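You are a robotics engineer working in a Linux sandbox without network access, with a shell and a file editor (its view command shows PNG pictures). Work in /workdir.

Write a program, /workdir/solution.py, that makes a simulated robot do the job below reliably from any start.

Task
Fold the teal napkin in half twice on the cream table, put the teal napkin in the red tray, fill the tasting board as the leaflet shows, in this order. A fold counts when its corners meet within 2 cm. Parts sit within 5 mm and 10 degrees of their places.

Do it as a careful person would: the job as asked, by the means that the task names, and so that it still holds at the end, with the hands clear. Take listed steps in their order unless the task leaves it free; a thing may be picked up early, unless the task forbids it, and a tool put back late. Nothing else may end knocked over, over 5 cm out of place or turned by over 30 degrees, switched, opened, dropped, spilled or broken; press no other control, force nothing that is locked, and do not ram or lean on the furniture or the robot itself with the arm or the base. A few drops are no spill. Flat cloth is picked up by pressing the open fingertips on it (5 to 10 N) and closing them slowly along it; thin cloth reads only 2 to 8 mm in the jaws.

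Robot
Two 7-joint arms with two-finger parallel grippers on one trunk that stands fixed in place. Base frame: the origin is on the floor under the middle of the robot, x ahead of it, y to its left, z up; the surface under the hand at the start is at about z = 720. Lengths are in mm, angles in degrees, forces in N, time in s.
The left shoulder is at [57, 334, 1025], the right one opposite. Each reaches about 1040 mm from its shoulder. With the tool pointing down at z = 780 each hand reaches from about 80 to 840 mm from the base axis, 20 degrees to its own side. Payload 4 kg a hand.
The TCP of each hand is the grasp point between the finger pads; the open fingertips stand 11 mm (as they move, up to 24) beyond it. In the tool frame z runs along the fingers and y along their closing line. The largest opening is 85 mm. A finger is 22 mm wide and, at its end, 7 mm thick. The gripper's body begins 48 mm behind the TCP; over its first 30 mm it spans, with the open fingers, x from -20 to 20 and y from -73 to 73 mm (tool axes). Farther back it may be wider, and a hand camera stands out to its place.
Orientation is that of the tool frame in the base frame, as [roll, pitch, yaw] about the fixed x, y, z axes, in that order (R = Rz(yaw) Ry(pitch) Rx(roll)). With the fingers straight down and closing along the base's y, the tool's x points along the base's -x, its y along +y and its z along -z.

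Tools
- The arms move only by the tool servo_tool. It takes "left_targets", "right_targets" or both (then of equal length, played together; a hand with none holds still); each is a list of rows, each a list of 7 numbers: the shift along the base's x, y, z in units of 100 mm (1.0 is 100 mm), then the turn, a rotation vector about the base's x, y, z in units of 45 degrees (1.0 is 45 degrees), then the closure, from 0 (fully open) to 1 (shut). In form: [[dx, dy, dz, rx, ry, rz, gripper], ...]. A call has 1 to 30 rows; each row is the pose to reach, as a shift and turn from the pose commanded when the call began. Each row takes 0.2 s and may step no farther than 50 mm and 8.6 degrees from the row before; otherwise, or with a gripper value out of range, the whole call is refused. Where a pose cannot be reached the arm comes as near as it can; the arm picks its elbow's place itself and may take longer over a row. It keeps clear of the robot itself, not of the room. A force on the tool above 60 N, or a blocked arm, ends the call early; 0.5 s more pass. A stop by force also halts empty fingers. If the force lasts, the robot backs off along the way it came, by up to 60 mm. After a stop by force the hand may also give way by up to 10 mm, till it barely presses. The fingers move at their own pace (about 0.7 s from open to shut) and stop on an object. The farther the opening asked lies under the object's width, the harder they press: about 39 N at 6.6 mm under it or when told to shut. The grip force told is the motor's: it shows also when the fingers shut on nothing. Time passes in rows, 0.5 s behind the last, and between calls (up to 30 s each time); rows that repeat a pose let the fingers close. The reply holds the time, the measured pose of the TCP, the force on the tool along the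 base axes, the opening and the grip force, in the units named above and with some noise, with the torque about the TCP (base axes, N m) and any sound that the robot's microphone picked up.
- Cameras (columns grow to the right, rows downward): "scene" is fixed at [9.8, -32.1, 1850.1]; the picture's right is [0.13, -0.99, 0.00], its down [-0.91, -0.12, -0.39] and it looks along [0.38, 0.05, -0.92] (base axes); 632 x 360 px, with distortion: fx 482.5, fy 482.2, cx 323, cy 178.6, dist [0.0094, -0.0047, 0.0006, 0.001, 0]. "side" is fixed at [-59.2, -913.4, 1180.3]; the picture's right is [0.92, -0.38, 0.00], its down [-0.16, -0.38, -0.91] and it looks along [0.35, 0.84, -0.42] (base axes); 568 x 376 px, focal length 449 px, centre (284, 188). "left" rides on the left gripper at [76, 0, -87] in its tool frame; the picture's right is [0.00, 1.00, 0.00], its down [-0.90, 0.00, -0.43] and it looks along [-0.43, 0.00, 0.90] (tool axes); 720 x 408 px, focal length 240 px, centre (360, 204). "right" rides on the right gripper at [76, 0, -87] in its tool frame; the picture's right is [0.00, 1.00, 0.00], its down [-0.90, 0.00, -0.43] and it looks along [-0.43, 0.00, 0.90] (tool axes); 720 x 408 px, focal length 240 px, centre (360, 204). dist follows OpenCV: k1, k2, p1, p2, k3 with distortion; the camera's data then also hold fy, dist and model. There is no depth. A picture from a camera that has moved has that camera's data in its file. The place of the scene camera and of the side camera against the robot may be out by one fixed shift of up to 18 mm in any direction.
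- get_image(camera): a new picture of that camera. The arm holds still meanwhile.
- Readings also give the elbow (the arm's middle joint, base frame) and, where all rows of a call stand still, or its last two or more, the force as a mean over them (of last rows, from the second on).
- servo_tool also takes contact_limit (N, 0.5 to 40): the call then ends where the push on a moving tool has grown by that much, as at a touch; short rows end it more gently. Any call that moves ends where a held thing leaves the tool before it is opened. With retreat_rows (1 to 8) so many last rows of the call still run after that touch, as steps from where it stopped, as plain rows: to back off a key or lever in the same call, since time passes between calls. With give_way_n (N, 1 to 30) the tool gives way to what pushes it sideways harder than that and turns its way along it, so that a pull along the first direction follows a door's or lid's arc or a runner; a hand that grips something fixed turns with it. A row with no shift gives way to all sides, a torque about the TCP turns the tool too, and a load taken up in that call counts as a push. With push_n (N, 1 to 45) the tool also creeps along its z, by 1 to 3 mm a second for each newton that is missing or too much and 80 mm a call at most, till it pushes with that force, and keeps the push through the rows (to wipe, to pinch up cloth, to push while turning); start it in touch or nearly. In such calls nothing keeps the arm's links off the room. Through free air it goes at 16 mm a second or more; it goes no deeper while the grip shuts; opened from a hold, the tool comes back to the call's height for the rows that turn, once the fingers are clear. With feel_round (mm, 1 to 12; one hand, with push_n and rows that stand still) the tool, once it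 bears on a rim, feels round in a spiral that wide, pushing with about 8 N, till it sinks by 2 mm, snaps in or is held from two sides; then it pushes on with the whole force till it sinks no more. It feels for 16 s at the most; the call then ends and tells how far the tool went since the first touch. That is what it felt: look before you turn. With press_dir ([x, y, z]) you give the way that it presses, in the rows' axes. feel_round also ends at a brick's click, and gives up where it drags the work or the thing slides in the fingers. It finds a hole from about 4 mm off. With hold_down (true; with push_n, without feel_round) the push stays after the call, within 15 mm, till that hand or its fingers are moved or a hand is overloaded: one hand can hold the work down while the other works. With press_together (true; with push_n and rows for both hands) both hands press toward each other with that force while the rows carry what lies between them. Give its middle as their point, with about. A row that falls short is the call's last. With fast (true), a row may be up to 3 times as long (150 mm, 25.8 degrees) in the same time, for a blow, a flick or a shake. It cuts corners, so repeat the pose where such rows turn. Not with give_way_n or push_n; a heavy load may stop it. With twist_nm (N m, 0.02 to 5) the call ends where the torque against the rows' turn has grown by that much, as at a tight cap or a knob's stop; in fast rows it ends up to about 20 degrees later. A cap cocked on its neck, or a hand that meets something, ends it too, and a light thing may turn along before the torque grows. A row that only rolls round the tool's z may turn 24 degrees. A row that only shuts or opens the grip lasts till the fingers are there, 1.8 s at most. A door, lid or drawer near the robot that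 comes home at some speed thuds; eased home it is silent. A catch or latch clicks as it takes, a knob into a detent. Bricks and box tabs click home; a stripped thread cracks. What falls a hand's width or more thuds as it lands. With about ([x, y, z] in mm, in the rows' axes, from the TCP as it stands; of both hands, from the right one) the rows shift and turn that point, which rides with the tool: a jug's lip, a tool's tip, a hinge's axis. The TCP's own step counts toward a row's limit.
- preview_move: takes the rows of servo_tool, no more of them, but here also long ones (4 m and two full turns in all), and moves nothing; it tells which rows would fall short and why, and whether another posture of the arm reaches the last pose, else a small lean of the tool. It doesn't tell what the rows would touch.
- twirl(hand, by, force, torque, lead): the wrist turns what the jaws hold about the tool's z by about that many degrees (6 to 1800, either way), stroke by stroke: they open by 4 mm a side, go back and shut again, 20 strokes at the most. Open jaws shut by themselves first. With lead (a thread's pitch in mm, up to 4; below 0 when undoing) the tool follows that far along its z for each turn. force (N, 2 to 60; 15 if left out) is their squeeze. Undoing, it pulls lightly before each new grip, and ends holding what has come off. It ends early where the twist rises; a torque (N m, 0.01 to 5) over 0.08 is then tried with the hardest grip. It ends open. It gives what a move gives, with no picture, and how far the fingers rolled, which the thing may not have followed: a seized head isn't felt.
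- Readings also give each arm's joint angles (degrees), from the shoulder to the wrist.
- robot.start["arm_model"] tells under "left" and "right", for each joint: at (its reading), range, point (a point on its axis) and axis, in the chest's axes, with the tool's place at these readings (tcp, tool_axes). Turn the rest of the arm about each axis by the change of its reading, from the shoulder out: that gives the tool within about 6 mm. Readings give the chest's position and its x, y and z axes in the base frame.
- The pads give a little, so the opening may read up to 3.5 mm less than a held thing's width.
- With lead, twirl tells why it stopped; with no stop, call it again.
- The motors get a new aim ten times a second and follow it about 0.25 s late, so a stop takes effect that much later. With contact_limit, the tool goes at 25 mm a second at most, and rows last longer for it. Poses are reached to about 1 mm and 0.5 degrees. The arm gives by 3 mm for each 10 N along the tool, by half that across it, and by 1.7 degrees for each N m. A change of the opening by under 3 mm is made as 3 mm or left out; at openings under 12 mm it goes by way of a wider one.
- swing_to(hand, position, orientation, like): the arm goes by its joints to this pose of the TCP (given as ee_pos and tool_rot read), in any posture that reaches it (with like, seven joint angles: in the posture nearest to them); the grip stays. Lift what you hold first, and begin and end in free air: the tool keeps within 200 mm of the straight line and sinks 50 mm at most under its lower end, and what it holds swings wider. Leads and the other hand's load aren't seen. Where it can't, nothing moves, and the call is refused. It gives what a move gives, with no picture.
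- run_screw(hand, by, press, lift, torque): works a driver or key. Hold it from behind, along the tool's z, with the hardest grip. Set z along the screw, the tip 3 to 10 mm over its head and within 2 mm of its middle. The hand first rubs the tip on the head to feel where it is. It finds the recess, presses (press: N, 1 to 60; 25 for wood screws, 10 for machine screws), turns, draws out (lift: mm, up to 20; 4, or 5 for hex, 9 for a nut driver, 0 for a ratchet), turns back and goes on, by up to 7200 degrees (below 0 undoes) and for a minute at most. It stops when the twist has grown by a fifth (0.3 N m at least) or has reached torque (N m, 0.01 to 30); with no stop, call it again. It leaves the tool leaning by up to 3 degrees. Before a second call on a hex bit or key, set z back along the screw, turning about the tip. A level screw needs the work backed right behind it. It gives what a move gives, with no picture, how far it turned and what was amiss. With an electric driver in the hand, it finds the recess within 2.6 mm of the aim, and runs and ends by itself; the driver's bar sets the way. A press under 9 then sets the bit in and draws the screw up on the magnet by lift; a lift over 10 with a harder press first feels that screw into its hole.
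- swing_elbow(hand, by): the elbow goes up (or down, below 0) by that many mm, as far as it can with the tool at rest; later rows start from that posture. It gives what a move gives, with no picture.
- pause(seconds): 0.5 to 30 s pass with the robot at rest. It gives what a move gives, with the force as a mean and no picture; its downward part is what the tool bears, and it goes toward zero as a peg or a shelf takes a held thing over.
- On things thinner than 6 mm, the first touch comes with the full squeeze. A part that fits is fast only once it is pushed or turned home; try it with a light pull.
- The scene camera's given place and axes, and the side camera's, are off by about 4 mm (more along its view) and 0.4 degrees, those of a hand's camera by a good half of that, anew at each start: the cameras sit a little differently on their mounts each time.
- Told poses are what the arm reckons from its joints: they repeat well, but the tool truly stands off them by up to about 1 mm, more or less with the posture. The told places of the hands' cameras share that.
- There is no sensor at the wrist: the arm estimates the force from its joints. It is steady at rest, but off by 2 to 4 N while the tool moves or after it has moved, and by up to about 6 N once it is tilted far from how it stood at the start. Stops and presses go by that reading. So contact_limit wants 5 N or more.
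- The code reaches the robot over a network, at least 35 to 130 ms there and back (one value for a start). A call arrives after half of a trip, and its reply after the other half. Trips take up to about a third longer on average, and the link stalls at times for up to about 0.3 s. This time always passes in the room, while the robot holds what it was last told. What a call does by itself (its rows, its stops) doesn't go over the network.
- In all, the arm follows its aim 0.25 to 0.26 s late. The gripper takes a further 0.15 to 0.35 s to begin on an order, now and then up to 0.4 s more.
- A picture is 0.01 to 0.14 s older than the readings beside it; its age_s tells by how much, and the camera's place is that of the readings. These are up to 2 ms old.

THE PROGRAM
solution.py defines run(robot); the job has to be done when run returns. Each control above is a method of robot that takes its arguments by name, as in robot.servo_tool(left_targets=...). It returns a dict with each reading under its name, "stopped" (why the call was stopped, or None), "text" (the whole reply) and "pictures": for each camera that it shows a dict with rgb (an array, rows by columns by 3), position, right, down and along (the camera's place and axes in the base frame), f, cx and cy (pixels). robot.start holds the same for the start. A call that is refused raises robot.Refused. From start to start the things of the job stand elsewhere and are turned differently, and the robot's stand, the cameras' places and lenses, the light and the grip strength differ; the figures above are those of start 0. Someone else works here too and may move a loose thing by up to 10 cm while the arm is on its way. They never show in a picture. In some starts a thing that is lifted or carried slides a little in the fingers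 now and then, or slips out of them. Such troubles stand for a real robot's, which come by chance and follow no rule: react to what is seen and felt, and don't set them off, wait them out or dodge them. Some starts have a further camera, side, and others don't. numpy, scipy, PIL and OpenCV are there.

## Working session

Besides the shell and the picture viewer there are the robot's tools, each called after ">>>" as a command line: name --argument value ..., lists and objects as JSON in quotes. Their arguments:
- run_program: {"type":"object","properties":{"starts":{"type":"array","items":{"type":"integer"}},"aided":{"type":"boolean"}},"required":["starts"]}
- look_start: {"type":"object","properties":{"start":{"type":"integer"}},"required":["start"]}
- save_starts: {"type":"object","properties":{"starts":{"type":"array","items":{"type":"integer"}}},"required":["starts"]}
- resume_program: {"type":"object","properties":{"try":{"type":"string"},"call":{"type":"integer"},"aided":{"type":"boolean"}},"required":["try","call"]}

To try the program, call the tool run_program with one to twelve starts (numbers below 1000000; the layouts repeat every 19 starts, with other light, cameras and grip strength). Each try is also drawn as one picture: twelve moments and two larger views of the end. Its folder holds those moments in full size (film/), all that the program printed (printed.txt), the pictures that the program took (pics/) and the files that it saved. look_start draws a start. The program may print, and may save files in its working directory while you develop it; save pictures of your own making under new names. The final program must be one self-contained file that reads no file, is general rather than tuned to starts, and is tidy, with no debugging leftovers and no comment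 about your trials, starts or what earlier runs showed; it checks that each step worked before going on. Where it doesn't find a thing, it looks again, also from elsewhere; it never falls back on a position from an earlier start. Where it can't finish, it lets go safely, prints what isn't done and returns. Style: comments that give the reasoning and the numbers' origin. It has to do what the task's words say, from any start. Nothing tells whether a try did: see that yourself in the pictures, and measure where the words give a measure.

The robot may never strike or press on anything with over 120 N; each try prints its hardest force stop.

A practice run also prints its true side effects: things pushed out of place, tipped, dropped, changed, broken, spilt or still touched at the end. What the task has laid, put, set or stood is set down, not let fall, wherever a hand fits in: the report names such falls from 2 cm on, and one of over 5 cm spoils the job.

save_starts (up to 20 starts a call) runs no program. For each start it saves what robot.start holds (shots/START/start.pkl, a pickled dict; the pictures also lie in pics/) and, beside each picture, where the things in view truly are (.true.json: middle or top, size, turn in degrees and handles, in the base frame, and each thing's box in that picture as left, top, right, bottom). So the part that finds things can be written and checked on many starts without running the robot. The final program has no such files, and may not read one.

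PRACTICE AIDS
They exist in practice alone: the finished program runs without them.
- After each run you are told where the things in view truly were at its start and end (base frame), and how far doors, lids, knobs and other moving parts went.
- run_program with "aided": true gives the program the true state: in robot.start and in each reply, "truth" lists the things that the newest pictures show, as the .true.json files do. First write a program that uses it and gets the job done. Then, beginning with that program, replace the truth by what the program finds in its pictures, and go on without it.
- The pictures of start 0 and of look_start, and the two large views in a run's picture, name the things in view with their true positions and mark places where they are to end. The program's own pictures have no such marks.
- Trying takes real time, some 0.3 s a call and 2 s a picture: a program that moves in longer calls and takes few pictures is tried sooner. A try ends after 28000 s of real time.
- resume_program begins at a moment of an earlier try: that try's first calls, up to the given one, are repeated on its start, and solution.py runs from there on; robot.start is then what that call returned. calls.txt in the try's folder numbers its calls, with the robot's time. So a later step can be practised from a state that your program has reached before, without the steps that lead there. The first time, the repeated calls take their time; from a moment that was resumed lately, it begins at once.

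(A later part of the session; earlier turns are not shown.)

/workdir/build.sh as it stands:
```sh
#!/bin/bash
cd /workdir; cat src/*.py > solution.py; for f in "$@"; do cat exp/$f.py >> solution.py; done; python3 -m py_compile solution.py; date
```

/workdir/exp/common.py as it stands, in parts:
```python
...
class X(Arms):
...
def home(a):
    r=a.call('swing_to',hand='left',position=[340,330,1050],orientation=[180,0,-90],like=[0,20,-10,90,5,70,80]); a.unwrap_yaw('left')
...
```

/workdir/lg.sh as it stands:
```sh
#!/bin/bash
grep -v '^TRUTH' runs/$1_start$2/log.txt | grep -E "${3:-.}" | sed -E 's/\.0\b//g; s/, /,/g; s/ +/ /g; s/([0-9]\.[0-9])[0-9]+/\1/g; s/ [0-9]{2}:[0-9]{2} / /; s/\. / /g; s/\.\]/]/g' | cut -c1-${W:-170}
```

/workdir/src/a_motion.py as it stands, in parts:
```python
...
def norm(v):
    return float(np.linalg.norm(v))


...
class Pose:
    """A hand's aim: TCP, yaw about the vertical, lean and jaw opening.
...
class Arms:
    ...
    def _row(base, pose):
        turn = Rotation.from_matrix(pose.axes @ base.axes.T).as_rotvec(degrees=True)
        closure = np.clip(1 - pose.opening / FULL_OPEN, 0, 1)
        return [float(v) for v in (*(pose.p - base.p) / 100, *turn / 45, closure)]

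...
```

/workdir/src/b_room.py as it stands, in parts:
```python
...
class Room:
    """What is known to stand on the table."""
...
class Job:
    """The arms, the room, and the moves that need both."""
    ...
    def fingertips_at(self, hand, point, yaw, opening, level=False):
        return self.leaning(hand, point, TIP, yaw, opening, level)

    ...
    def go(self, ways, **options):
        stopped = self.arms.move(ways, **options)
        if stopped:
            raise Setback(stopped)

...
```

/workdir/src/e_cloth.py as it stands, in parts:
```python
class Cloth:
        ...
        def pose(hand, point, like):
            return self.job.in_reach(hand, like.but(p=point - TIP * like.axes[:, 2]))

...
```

View /workdir/view/m2.png

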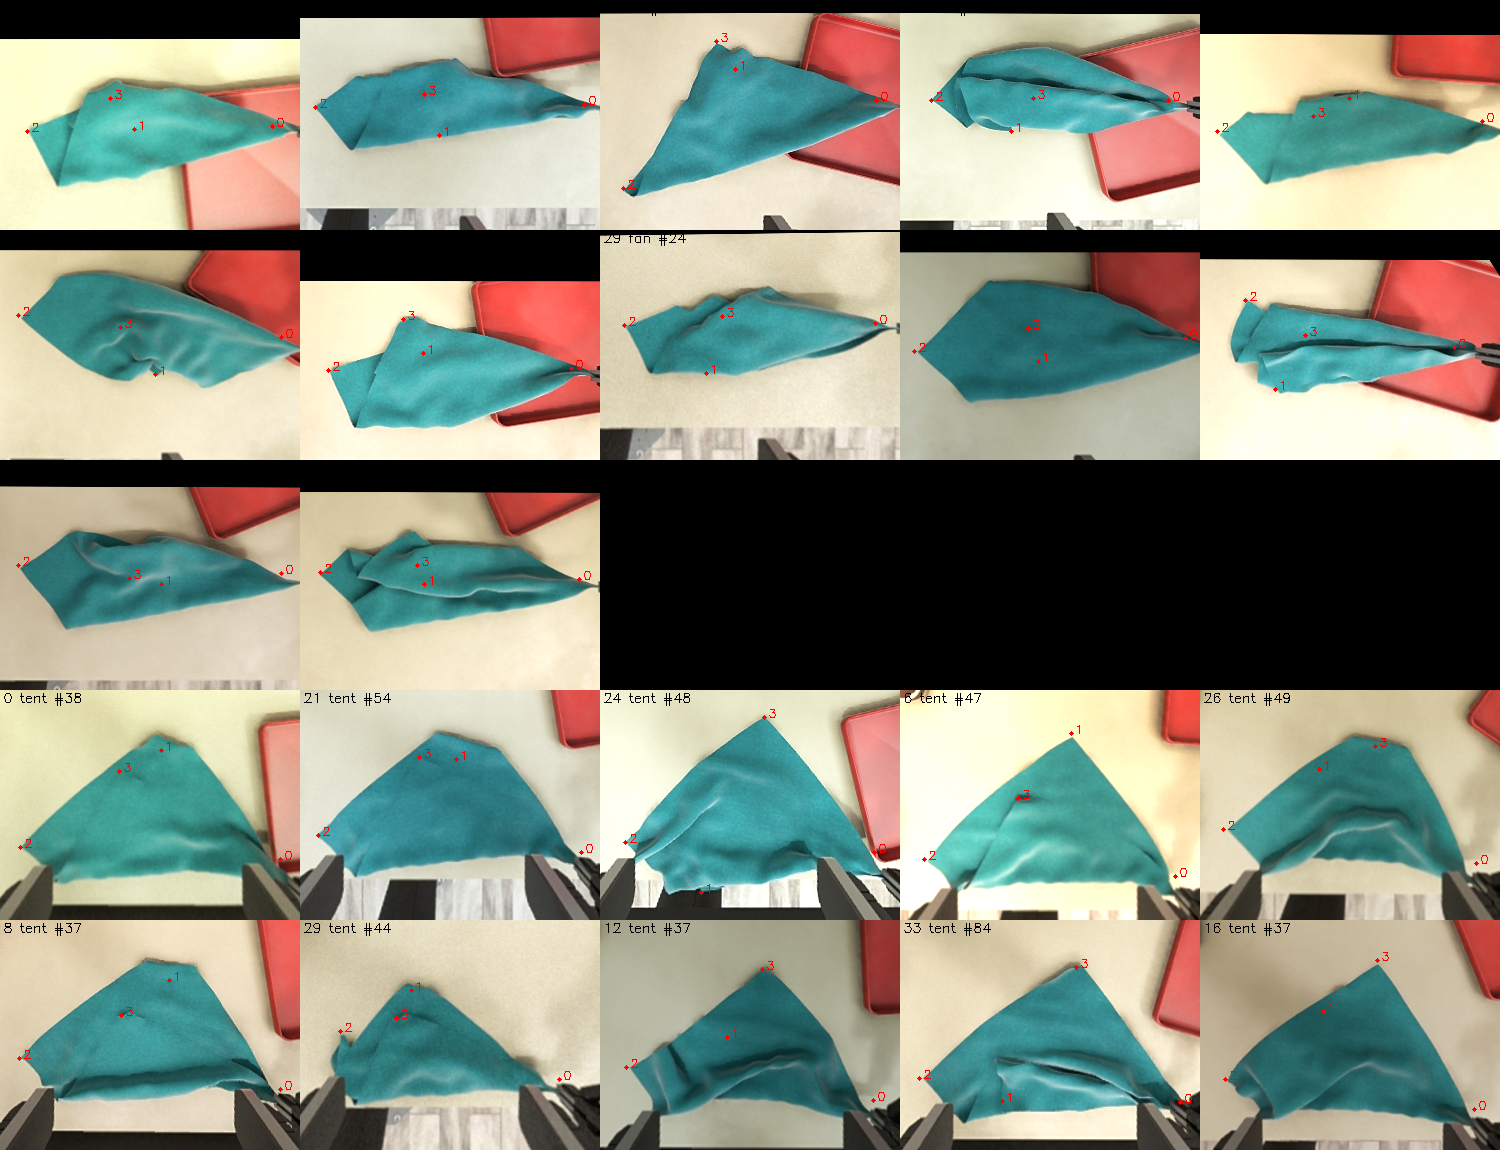

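```bash
cd /workdir && cat > exp/p1.py <<'E'
def run(robot):
    a=X(robot); home(a); room=Room(); job=Job(a,room)
    job.go({'right':Pose([420,-250,1060],-180)})
    def pv(h,poses):
        b=a.pose(h); r=robot.preview_move(**{h+'_targets':[a._row(b,p) for p in poses]}); return r['text'].replace('\n',' | ')[:330]
    for y in (-340,-280,-230,-150):
        for yaw in (-225,-135,-45):
            ps=[job.fingertips_at('right',np.array(p,float),yaw,0.0) for p in ((170,y,1030),(170,y,870),(250,y,790),(400,y,770))]
            print(y,yaw,[round(norm(p.lean)) for p in ps],pv('right',ps))
    job.go({'right':Pose([400,-470,1060],-120)})
    job.go({'left':Pose([420,100,1060],120)})
    for y in (100,0,-60):
        for yaw in (45,135,225):
            ps=[job.fingertips_at('left',np.array(p,float),yaw,0.0) for p in ((170,y,1030),(170,y,870),(250,y,790),(400,y,770))]
            print('L',y,yaw,[round(norm(p.lean)) for p in ps],pv('left',ps))
E
./build.sh common p1
```

```text
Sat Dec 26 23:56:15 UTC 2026
```

>>> run_program --starts '[0]' --aided true

```text
start 0: the program ran to its end; ended at 16 s after 26 calls; force stops 0; side effects: none; picture: runs/028_start0/film.png
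truly, at the start (base frame, mm): teal napkin middle [493.0, -136.0, 740.0], its own corners [[496.0, -26.0, 721.0], [550.0, -143.0, 739.0], [552.0, -195.0, 721.0], [437.0, -163.0, 721.0]], 21% lying open; cream table top [505.0, -100.0, 720.0], turned -90.0 degrees; red tray top [384.0, -403.0, 724.0], turned -84.0 degrees; vanilla taster middle [428.0, 224.0, 750.0], turned 161.0 degrees; wafer roll middle [557.0, 356.0, 762.0], turned -95.0 degrees; gelato spoon middle [547.0, 237.0, 771.0], turned -95.0 degrees; strawberry taster middle [460.0, 82.0, 750.0], turned -44.0 degrees; wafer roll middle [554.0, 317.0, 762.0], turned -95.0 degrees; gelato spoon middle [543.0, 197.0, 771.0], turned -95.0 degrees; chocolate taster middle [466.0, 393.0, 750.0], turned 99.0 degrees; wafer roll middle [550.0, 277.0, 762.0], turned -95.0 degrees; gelato spoon middle [540.0, 157.0, 771.0], turned -95.0 degrees; table number middle [536.0, 117.0, 771.0], turned -95.0 degrees; garnish rack middle [547.0, 237.0, 734.0], turned -95.0 degrees; tasting leaflet middle [699.0, 310.0, 853.0], turned -90.0 degrees; tasting board middle [330.0, 225.0, 730.0], turned -90.0 degrees
truly, at the end (base frame, mm): teal napkin middle [493.0, -136.0, 740.0], its own corners [[496.0, -26.0, 721.0], [550.0, -143.0, 739.0], [552.0, -195.0, 721.0], [437.0, -163.0, 721.0]], 21% lying open; cream table top [505.0, -100.0, 720.0], turned -90.0 degrees; red tray top [384.0, -403.0, 724.0], turned -84.0 degrees; vanilla taster middle [428.0, 224.0, 750.0], turned 161.0 degrees; wafer roll middle [557.0, 356.0, 762.0], turned -95.0 degrees; gelato spoon middle [547.0, 237.0, 771.0], turned -95.0 degrees; strawberry taster middle [460.0, 82.0, 750.0], turned -44.0 degrees; wafer roll middle [554.0,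 317.0, 762.0], turned -95.0 degrees; gelato spoon middle [543.0, 197.0, 771.0], turned -95.0 degrees; chocolate taster middle [466.0, 393.0, 750.0], turned 99.0 degrees; wafer roll middle [550.0, 277.0, 762.0], turned -95.0 degrees; gelato spoon middle [540.0, 157.0, 771.0], turned -95.0 degrees; table number middle [536.0, 117.0, 771.0], turned -95.0 degrees; red tray middle [384.0, -403.0, 730.0], turned -84.0 degrees; tasting board middle [330.0, 225.0, 730.0], turned -90.0 degrees; garnish rack middle [547.0, 237.0, 734.0], turned -95.0 degrees
-340 -225 [0, 21, 15, 0] every row is in reach
-340 -135 [0, 21, 15, 0] every row is in reach
-340 -45 [0, 21, 15, 0] every row is in reach
-280 -225 [0, 18, 12, 0] every row is in reach
-280 -135 [0, 18, 12, 0] every row is in reach
-280 -45 [0, 18, 12, 0] every row is in reach
-230 -225 [0, 12, 9, 0] every row is in reach
-230 -135 [0, 12, 9, 0] every row is in reach
-230 -45 [0, 12, 9, 0] every row is in reach
-150 -225 [0, 0, 0, 0] every row is in reach
-150 -135 [0, 0, 0, 0] every row is in reach
-150 -45 [0, 0, 0, 0] every row is in reach
L 100 45 [0, 0, 0, 0] every row is in reach
L 100 135 [0, 0, 0, 0] every row is in reach
L 100 225 [0, 0, 0, 0] every row is in reach
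L 0 45 [0, 0, 0, 0] every row is in reach
L 0 135 [0, 0, 0, 0] every row is in reach
L 0 225 [0, 0, 0, 0] every row is in reach
L -60 45 [0, 0, 0, 0] every row is in reach
L -60 135 [0, 0, 0, 0] every row is in reach
L -60 225 [0, 0, 0, 0] every row is in reach
```

```bash
cd /workdir && python3 tv.py 027 look 0 24 6 12 33 16 21 && W=200 ./lg.sh 027 6 'tent|hem|SETB|trailed|FLAT|fan' | head -20
```

```text
84 #34 fan [[440,-381,787],[477,-168,721],[423,43,723],[448,-111,721]] d 226 218 156 278 x 429 64 top 787 open 0.3
 hem 0 [108 59] span 325
112.9 #47 tent [[296,-257,764],[526,-91,721],[324,145,721],[421,-6,721]] d 287 311 179 284 x 405 135 top 764 open 0.5
135.6 #58 trailed [[600,-165,742],[564,129,721],[312,145,721],[357,-11,721]] d 297 253 162 288 x 424 250 top 742 open 0.6
198.1 #86 trailed [[325,-220,721],[559,-102,721],[602,118,750],[305,89,729]] d 262 226 299 310 x 438 318 top 753 open 0.8
```

View /workdir/view/m.png

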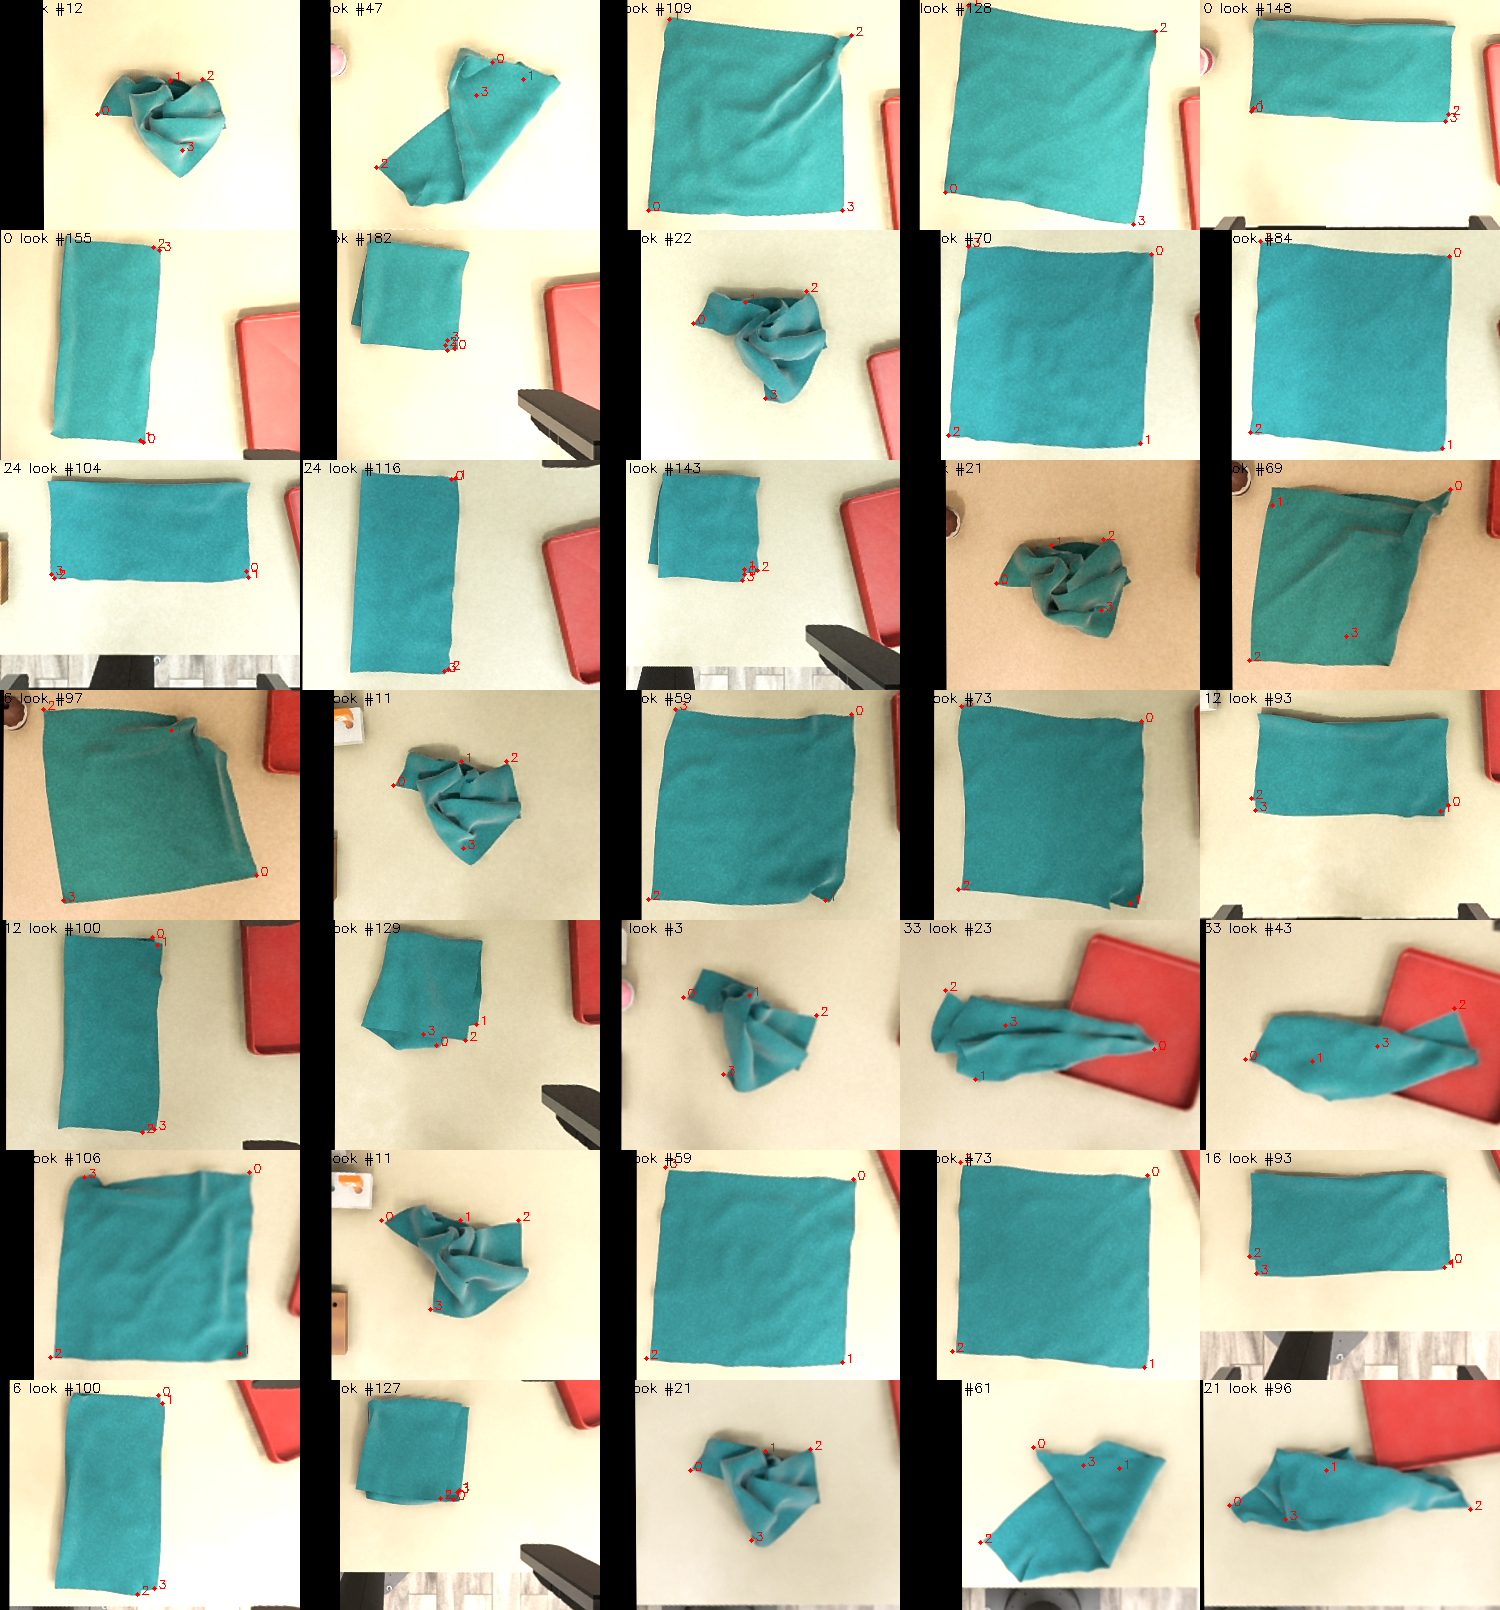

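```bash
cd /workdir && for s in 0 24 16; do echo == $s; W=210 ./lg.sh 027 $s | awk '/FLAT/{f=1} f' | grep -v 'area' ; done
```

```text
== 0
FLAT 264.2 41:36
292.7 #123 pulled [[337,12,729],[645,-24,731],[594,-327,724],[283,-292,721]] d 310 307 313 309 x 425 451 top 732 open 0.9
303.1 #128 look [[335,9,729],[634,-29,733],[593,-327,725],[284,-292,721]] d 301 301 311 305 x 424 438 top 733 open 0.9
 pinch right [ 445.2 -296.8 742.9] -98 [0 0] op 46 w 2 39.1
 pinch left [482.9 -22.7 742.7] 82 [-0 -0] op 46 w 2 37.5
341.4 #141 hang [[300,3,753],[337,-6,754],[328,-311,747],[309,-307,745]] d 38 305 20 310 x 315 302 top 901 open 0.1
344.6 #143 down [[379,7,730],[382,4,721],[373,-308,726],[362,-304,724]] d 10 312 12 312 x 315 309 top 755 open 0.4
357.1 #148 look [[378,7,730],[382,4,721],[373,-308,725],[362,-304,723]] d 10 312 12 311 x 315 309 top 743 open 0.5
368.5 #155 look [[288,-219,729],[291,-215,721],[599,-235,727],[595,-245,725]] d 9 309 11 308 x 311 306 top 743 open 0.4
 pinch right [ 441.8 -223.9 744.4] -274 [ 1 13] op 48 w 2.8 39.1
 pinch left [ 450.2 -103.6 744.7] 266 [ -1 -13] op 48 w 4.4 6.9
411.7 #172 hang [[298,-216,754],[333,-202,750],[335,-208,744],[333,-211,750]] d 38 9 7 36 x 39 9 top 908 open 0.1
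415.2 #174 down [[385,-230,732],[381,-217,721],[391,-211,721],[400,-214,721]] d 17 12 9 25 x 23 19 top 763 open 0.2
434.4 #182 look [[388,-223,732],[386,-211,721],[393,-208,721],[402,-211,721]] d 16 8 9 21 x 19 16 top 752 open 0.2
END 434.4 50:43
== 24
FLAT 170 32:59
187 #79 pulled [[604,-213,723],[297,-200,721],[326,111,721],[638,94,731]] d 307 312 313 309 x 427 450 top 731 open 0.9
197.2 #84 look [[604,-212,723],[297,-200,721],[323,107,721],[628,91,723]] d 307 308 305 304 x 425 441 top 728 open 0.9
 pinch right [ 452.9 -193.6 743.2] -94 [ 0 -0] op 46 w 1.9 41.5
 pinch left [471.8 85.1 743.1] 86 [ 0 -0] op 46 w 1.9 37.9
235 #97 hang [[315,-224,748],[305,-226,747],[313,82,744],[322,85,748]] d 10 308 10 309 x 306 311 top 901 open 0.1
238.3 #99 down [[378,-226,721],[369,-229,721],[367,82,721],[374,86,721]] d 9 311 8 312 x 308 315 top 754 open 0.4
250.5 #104 look [[378,-226,721],[369,-229,721],[367,82,721],[374,86,721]] d 9 311 8 312 x 308 315 top 737 open 0.4
260.4 #109 creased [[375,-226,721],[366,-228,721],[368,80,721],[375,84,721]] d 9 308 8 310 x 306 312 top 734 open 0.5
271.4 #116 look [[603,-144,721],[605,-151,721],[299,-139,721],[295,-132,721]] d 7 306 8 308 x 304 311 top 735 open 0.5
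 pinch right [ 443.6 -134.1 744.6] -273 [ 1 13] op 48 w 2.9 41.8
 pinch left [450 -7.2 744.5] 267 [ -1 -13] op 48 w 1.9 42.3
310.1 #133 hang [[327,-124,749],[335,-126,752],[320,-145,765],[324,-119,746]] d 9 27 32 7 x 27 14 top 909 open 0.0
313.6 #135 down [[389,-137,721],[397,-136,721],[397,-157,721],[381,-135,721]] d 8 21 27 8 x 22 16 top 762 open 0.2
332.9 #143 look [[389,-137,721],[397,-136,721],[396,-157,721],[380,-134,721]] d 8 21 28 9 x 21 17 top 744 open 0.2
END 332.9 42:37
== 16
FLAT 143.5 31:38
160.8 #68 pulled [[639,-289,726],[330,-287,721],[358,27,721],[670,17,723]] d 309 315 312 308 x 423 456 top 726 open 0.9
171.3 #73 look [[638,-288,726],[332,-283,721],[357,24,721],[659,12,722]] d 306 308 302 301 x 420 440 top 728 open 0.9
 pinch right [ 486.9 -273.6 742.8] -93 [ 0 -0] op 46 w 1.9 34.8
 pinch left [ 5.0e+02 -6.0e-01 7.4e+02] 87 [-0 0] op 46 w 1.9 34.9
200.2 #86 hang [[346,-310,750],[340,-297,747],[349,10,763],[353,-1,732]] d 15 308 33 310 x 320 297 top 901 open 0.0
203.5 #88 down [[403,-311,721],[396,-299,721],[412,13,722],[385,1,721]] d 14 312 30 313 x 324 300 top 754 open 0.4
216.1 #93 look [[403,-310,721],[395,-299,721],[412,13,722],[385,1,721]] d 14 312 30 312 x 323 300 top 737 open 0.5
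227.4 #100 look [[631,-225,721],[619,-231,721],[313,-191,722],[323,-218,721]] d 13 309 29 308 x 320 296 top 737 open 0.5
 pinch right [ 464.3 -215.2 744.2] -274 [ 1 13] op 48 w 2.9 35
 pinch left [472.5 -93.4 743.3] 266 [ -1 -13] op 48 w 8.4 31
265.5 #117 hang [[362,-204,732],[364,-207,754],[346,-179,750],[354,-206,763]] d 22 34 31 32 x 35 13 top 909 open 0.0
268.8 #119 down [[412,-210,721],[425,-219,722],[412,-190,736],[422,-216,723]] d 16 35 31 12 x 25 4 top 765 open 0.2
288.1 #127 look [[411,-210,721],[425,-219,722],[412,-190,736],[422,-216,722]] d 17 35 31 13 x 25 4 top 746 open 0.2
END 288.1 41:04
```

```bash
cd /workdir && for r in 024 025 026; do echo == $r; W=210 ./lg.sh $r 5 | grep -v 'area' | tail -22 ; done; echo; W=210 ./lg.sh 027 12 | awk '/FLAT/{f=1} f' | grep -v 'area'
```

```text
== 024
87.7 #42 fan [[384,-322,900],[402,-221,720],[416,35,721],[417,-162,725]] d 207 256 197 239 x 401 61 top 900 open 0.3
 pinch left [367 -38.8 744.7] 136 [-0 -0] w 1.5 41.2
 hem 0 [114 124] span 303
104.6 #50 hang [[579,-307,1008],[625,-90,802],[634,49,929],[610,-150,757]] d 303 188 264 298 x 369 76 top 1008 open 0.2
116.7 #55 tent [[298,-258,794],[506,-75,721],[398,122,721],[548,-148,725]] d 286 225 309 282 x 400 84 top 794 open 0.4
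 pinch left [ 525.7 -139.4 744.8] 160 [0 0] w 1.2 37.5
134.2 #64 hang [[224,-164,1059],[189,-167,783],[246,129,757],[269,131,1025]] d 278 303 269 300 x 421 392 top 1059 open 0.1
139.5 #66 trailed [[567,-225,747],[279,-173,721],[322,135,721],[607,74,721]] d 294 311 291 303 x 436 411 top 748 open 0.9
156.7 #73 look [[571,-228,739],[280,-173,721],[322,134,721],[619,74,721]] d 297 310 303 306 x 440 419 top 739 open 0.9
FLAT 156.7 35:02
 pinch right [ 437.8 -182.7 744.8] -97 [-0 0] w 1.5 41.5
 pinch left [473.5 88.8 744.4] 82 [0 0] w 2.1 40.4
183 #86 hang [[271,-191,763],[273,-174,752],[328,126,749],[350,93,764]] d 20 305 42 295 x 322 278 top 901 open 0.1
186.3 #88 down [[366,-210,722],[338,-191,721],[382,118,721],[452,89,721]] d 34 312 76 311 x 328 302 top 755 open 0.5
198.2 #93 look [[370,-213,722],[342,-194,721],[385,114,721],[452,88,721]] d 34 311 72 312 x 327 303 top 748 open 0.5
209.4 #99 look [[600,-107,722],[584,-137,721],[276,-121,721],[294,-51,721]] d 34 308 72 311 x 324 302 top 748 open 0.5
 pinch right [ 440.2 -123.6 746.4] -273 [ 1 13] w 1.5 34.1
 pinch left [446.1 10.1 746.2] 267 [ -1 -13] w 1.5 36.8
246 #116 hang [[372,16,721],[319,-115,749],[318,-124,746],[308,35,721]] d 144 10 161 67 x 152 153 top 902 open 0.1
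249.5 #118 down [[386,-2,721],[387,-126,721],[373,-141,721],[353,69,726]] d 124 21 211 78 x 140 198 top 760 open 0.3
271.9 #130 look [[386,-2,721],[388,-126,721],[374,-141,721],[353,69,726]] d 124 21 211 78 x 140 198 top 759 open 0.3
END 271.9 41:54
== 025
209.2 #32 c1 after [[567,-233,727],[278,-182,721],[310,125,721],[618,71,724]] 01 12 23 30 02 13: 294 309 313 308 441 424 top 730
210.5 #34 c1 [[567,-233,727],[278,-182,721],[310,125,721],[618,71,724]] 01 12 23 30 02 13: 294 309 313 308 441 424 top 730
 pin right [ 307 -153 743] -144 op 48 F 7 z 745.4 [-2.1 1.0 7.4] w 2.1 12.3
223.4 #40 up w=2.1 [[554,-236,725],[282,-186,771],[287,100,721],[599,72,723]] 01 12 23 30 02 13: 280 290 313 311 429 412 top 778
 unpin right [ 307 -152 746] z 739.6
232.4 #46 c1 after [[560,-236,724],[269,-180,721],[288,103,721],[599,72,724]] 01 12 23 30 02 13: 296 284 313 310 435 415 top 737
240.1 #49 c2 [[560,-236,724],[269,-180,721],[288,103,721],[599,72,724]] 01 12 23 30 02 13: 296 284 313 310 435 415 top 737
 pin left [338 111 744] 124 op 34 F 7 z 745 [-2.1 -0.6 6.3] w 0 34.1
 unpin left [337 112 746] z 742.1
256.2 #59 c2 after [[566,-229,725],[266,-184,721],[280,104,721],[587,82,723]] 01 12 23 30 02 13: 303 288 308 312 439 417 top 735
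 pin left [380 82 744] 86 op 34 F 7 z 745.4 [-2.0 -0.1 6.9] w 1.5 41.8
 unpin left [379 81 748] z 742.6
 pin left [406 80 744] 86 op 34 F 7 z 745.6 [-1.5 -0.7 7.1 ] w 2.1 33.7
 unpin left [407 80 746] z 742.6
 pin left [434 77 743] 85 op 50 F 7 z 745.3 [-0.6 -0.4 7.2] w 2.1 13.9
 unpin left [435 78 746] z 739
 pin left [478 75 744] 86 op 34 F 7 z 745.2 [-1.9 -0.3 6.6] w 1.5 41.5
 unpin left [478 75 746] z 742.4
 pin left [509 73 742] 86 op 50 F 7 z 745.3 [-1.7 -0.6 7.7] w 2.1 24.4
 unpin left [509 73 745] z 738.9
347.8 #106 hem [[570,-207,726],[264,-166,721],[313,142,721],[600,96,723]] 01 12 23 30 02 13: 309 312 291 304 433 426 top 733
358.9 #115 look [[570,-207,726],[264,-166,721],[313,142,721],[600,96,723]] d 309 312 291 304 x 433 426 top 733 open 0.9
== 026
VARIANT /workdir/q/02.py
spot [442 -52] -10 20
 unpin left [598 58 745] z 741.5
 unpin right [ 560 -212 746] z 741.1
191.4 #16 look [[579,-224,724],[280,-173,721],[320,133,721],[623,71,723]] d 303 309 309 298 x 441 421 top 729 open 0.9
IRONED 16 (array([475.2,105.9]),array([ 436.7,-197.7]))
 pinch right [ 438.5 -182.2 743.1] -97 [ 0 -0] w 2.1 24.5
 pinch left [474 90.6 743.1] 83 [-0 0] w 2.4 8.7
221.8 #29 hang [[274,-197,765],[273,-179,751],[336,124,747],[332,112,748]] d 23 310 13 315 x 327 297 top 901 open 0.1
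225.1 #31 down [[348,-208,721],[332,-187,721],[386,118,721],[390,103,721]] d 26 310 16 314 x 328 296 top 756 open 0.4
237.4 #38 look [[348,-208,721],[332,-187,721],[386,118,721],[390,103,721]] d 26 310 16 314 x 328 296 top 743 open 0.5
248.5 #44 look [[600,-118,721],[580,-136,721],[274,-119,721],[288,-113,721]] d 27 306 15 312 x 326 293 top 742 open 0.5
 pinch right [ 437.8 -119 744.8] -274 [ 1 13] w 2.7 16.4
 pinch left [446.1 3 744.7] 266 [ -1 -13] w 2.7 11.1
289.6 #61 hang [[331,-94,744],[330,-117,772],[315,-112,748],[309,-91,744]] d 36 29 22 22 x 24 44 top 909 open 0.0
293.1 #63 down [[382,-96,721],[411,-127,721],[370,-124,721],[369,-99,721]] d 42 41 25 13 x 30 50 top 763 open 0.2
312.9 #71 look [[382,-97,721],[412,-128,721],[370,-125,721],[369,-101,721]] d 43 42 24 14 x 30 51 top 747 open 0.2

FLAT 140.1 31:06
157.4 #68 pulled [[611,-181,727],[322,-159,738],[358,121,721],[660,113,741]] d 290 283 303 298 x 394 434 top 741 open 0.8
167.4 #73 look [[614,-179,727],[322,-161,742],[345,113,721],[638,109,731]] d 293 276 293 289 x 397 416 top 742 open 0.8
 pinch right [ 470.6 -161 742.9] -94 [ 0 -0] op 46 w 1.9 22.9
 pinch left [486.6 94.4 743.2] 87 [-0 0] op 46 w 1.9 28.1
193.8 #86 hang [[307,-212,750],[283,-193,751],[301,95,761],[314,91,738]] d 31 289 27 303 x 307 286 top 901 open 0.1
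197.1 #88 down [[376,-215,722],[368,-202,738],[385,101,724],[366,96,721]] d 22 304 20 311 x 316 298 top 754 open 0.4
209 #93 look [[374,-214,722],[363,-201,736],[385,102,724],[366,96,721]] d 22 304 20 310 x 316 297 top 743 open 0.4
220.3 #100 look [[601,-124,723],[588,-132,737],[290,-107,724],[295,-127,721]] d 21 299 21 306 x 311 293 top 737 open 0.4
 pinch right [ 441.2 -118.5 744.5] -272 [ 1 13] op 48 w 1.9 25.8
 pinch left [ 4.4e+02 -1.0e-01 7.4e+02] 268 [ -0 -13] op 48 w 2.2 23.2
262.6 #117 hang [[312,-63,734],[349,-114,762],[300,-96,749],[335,-36,721]] d 69 54 75 38 x 38 89 top 908 open 0.1
266 #119 down [[377,-56,723],[412,-120,721],[380,-101,721],[394,-34,721]] d 73 37 68 28 x 45 88 top 762 open 0.2
286.5 #129 look [[378,-55,724],[413,-120,721],[386,-102,721],[397,-34,721]] d 74 32 69 28 x 48 87 top 746 open 0.3
END 286.5 41:08
```

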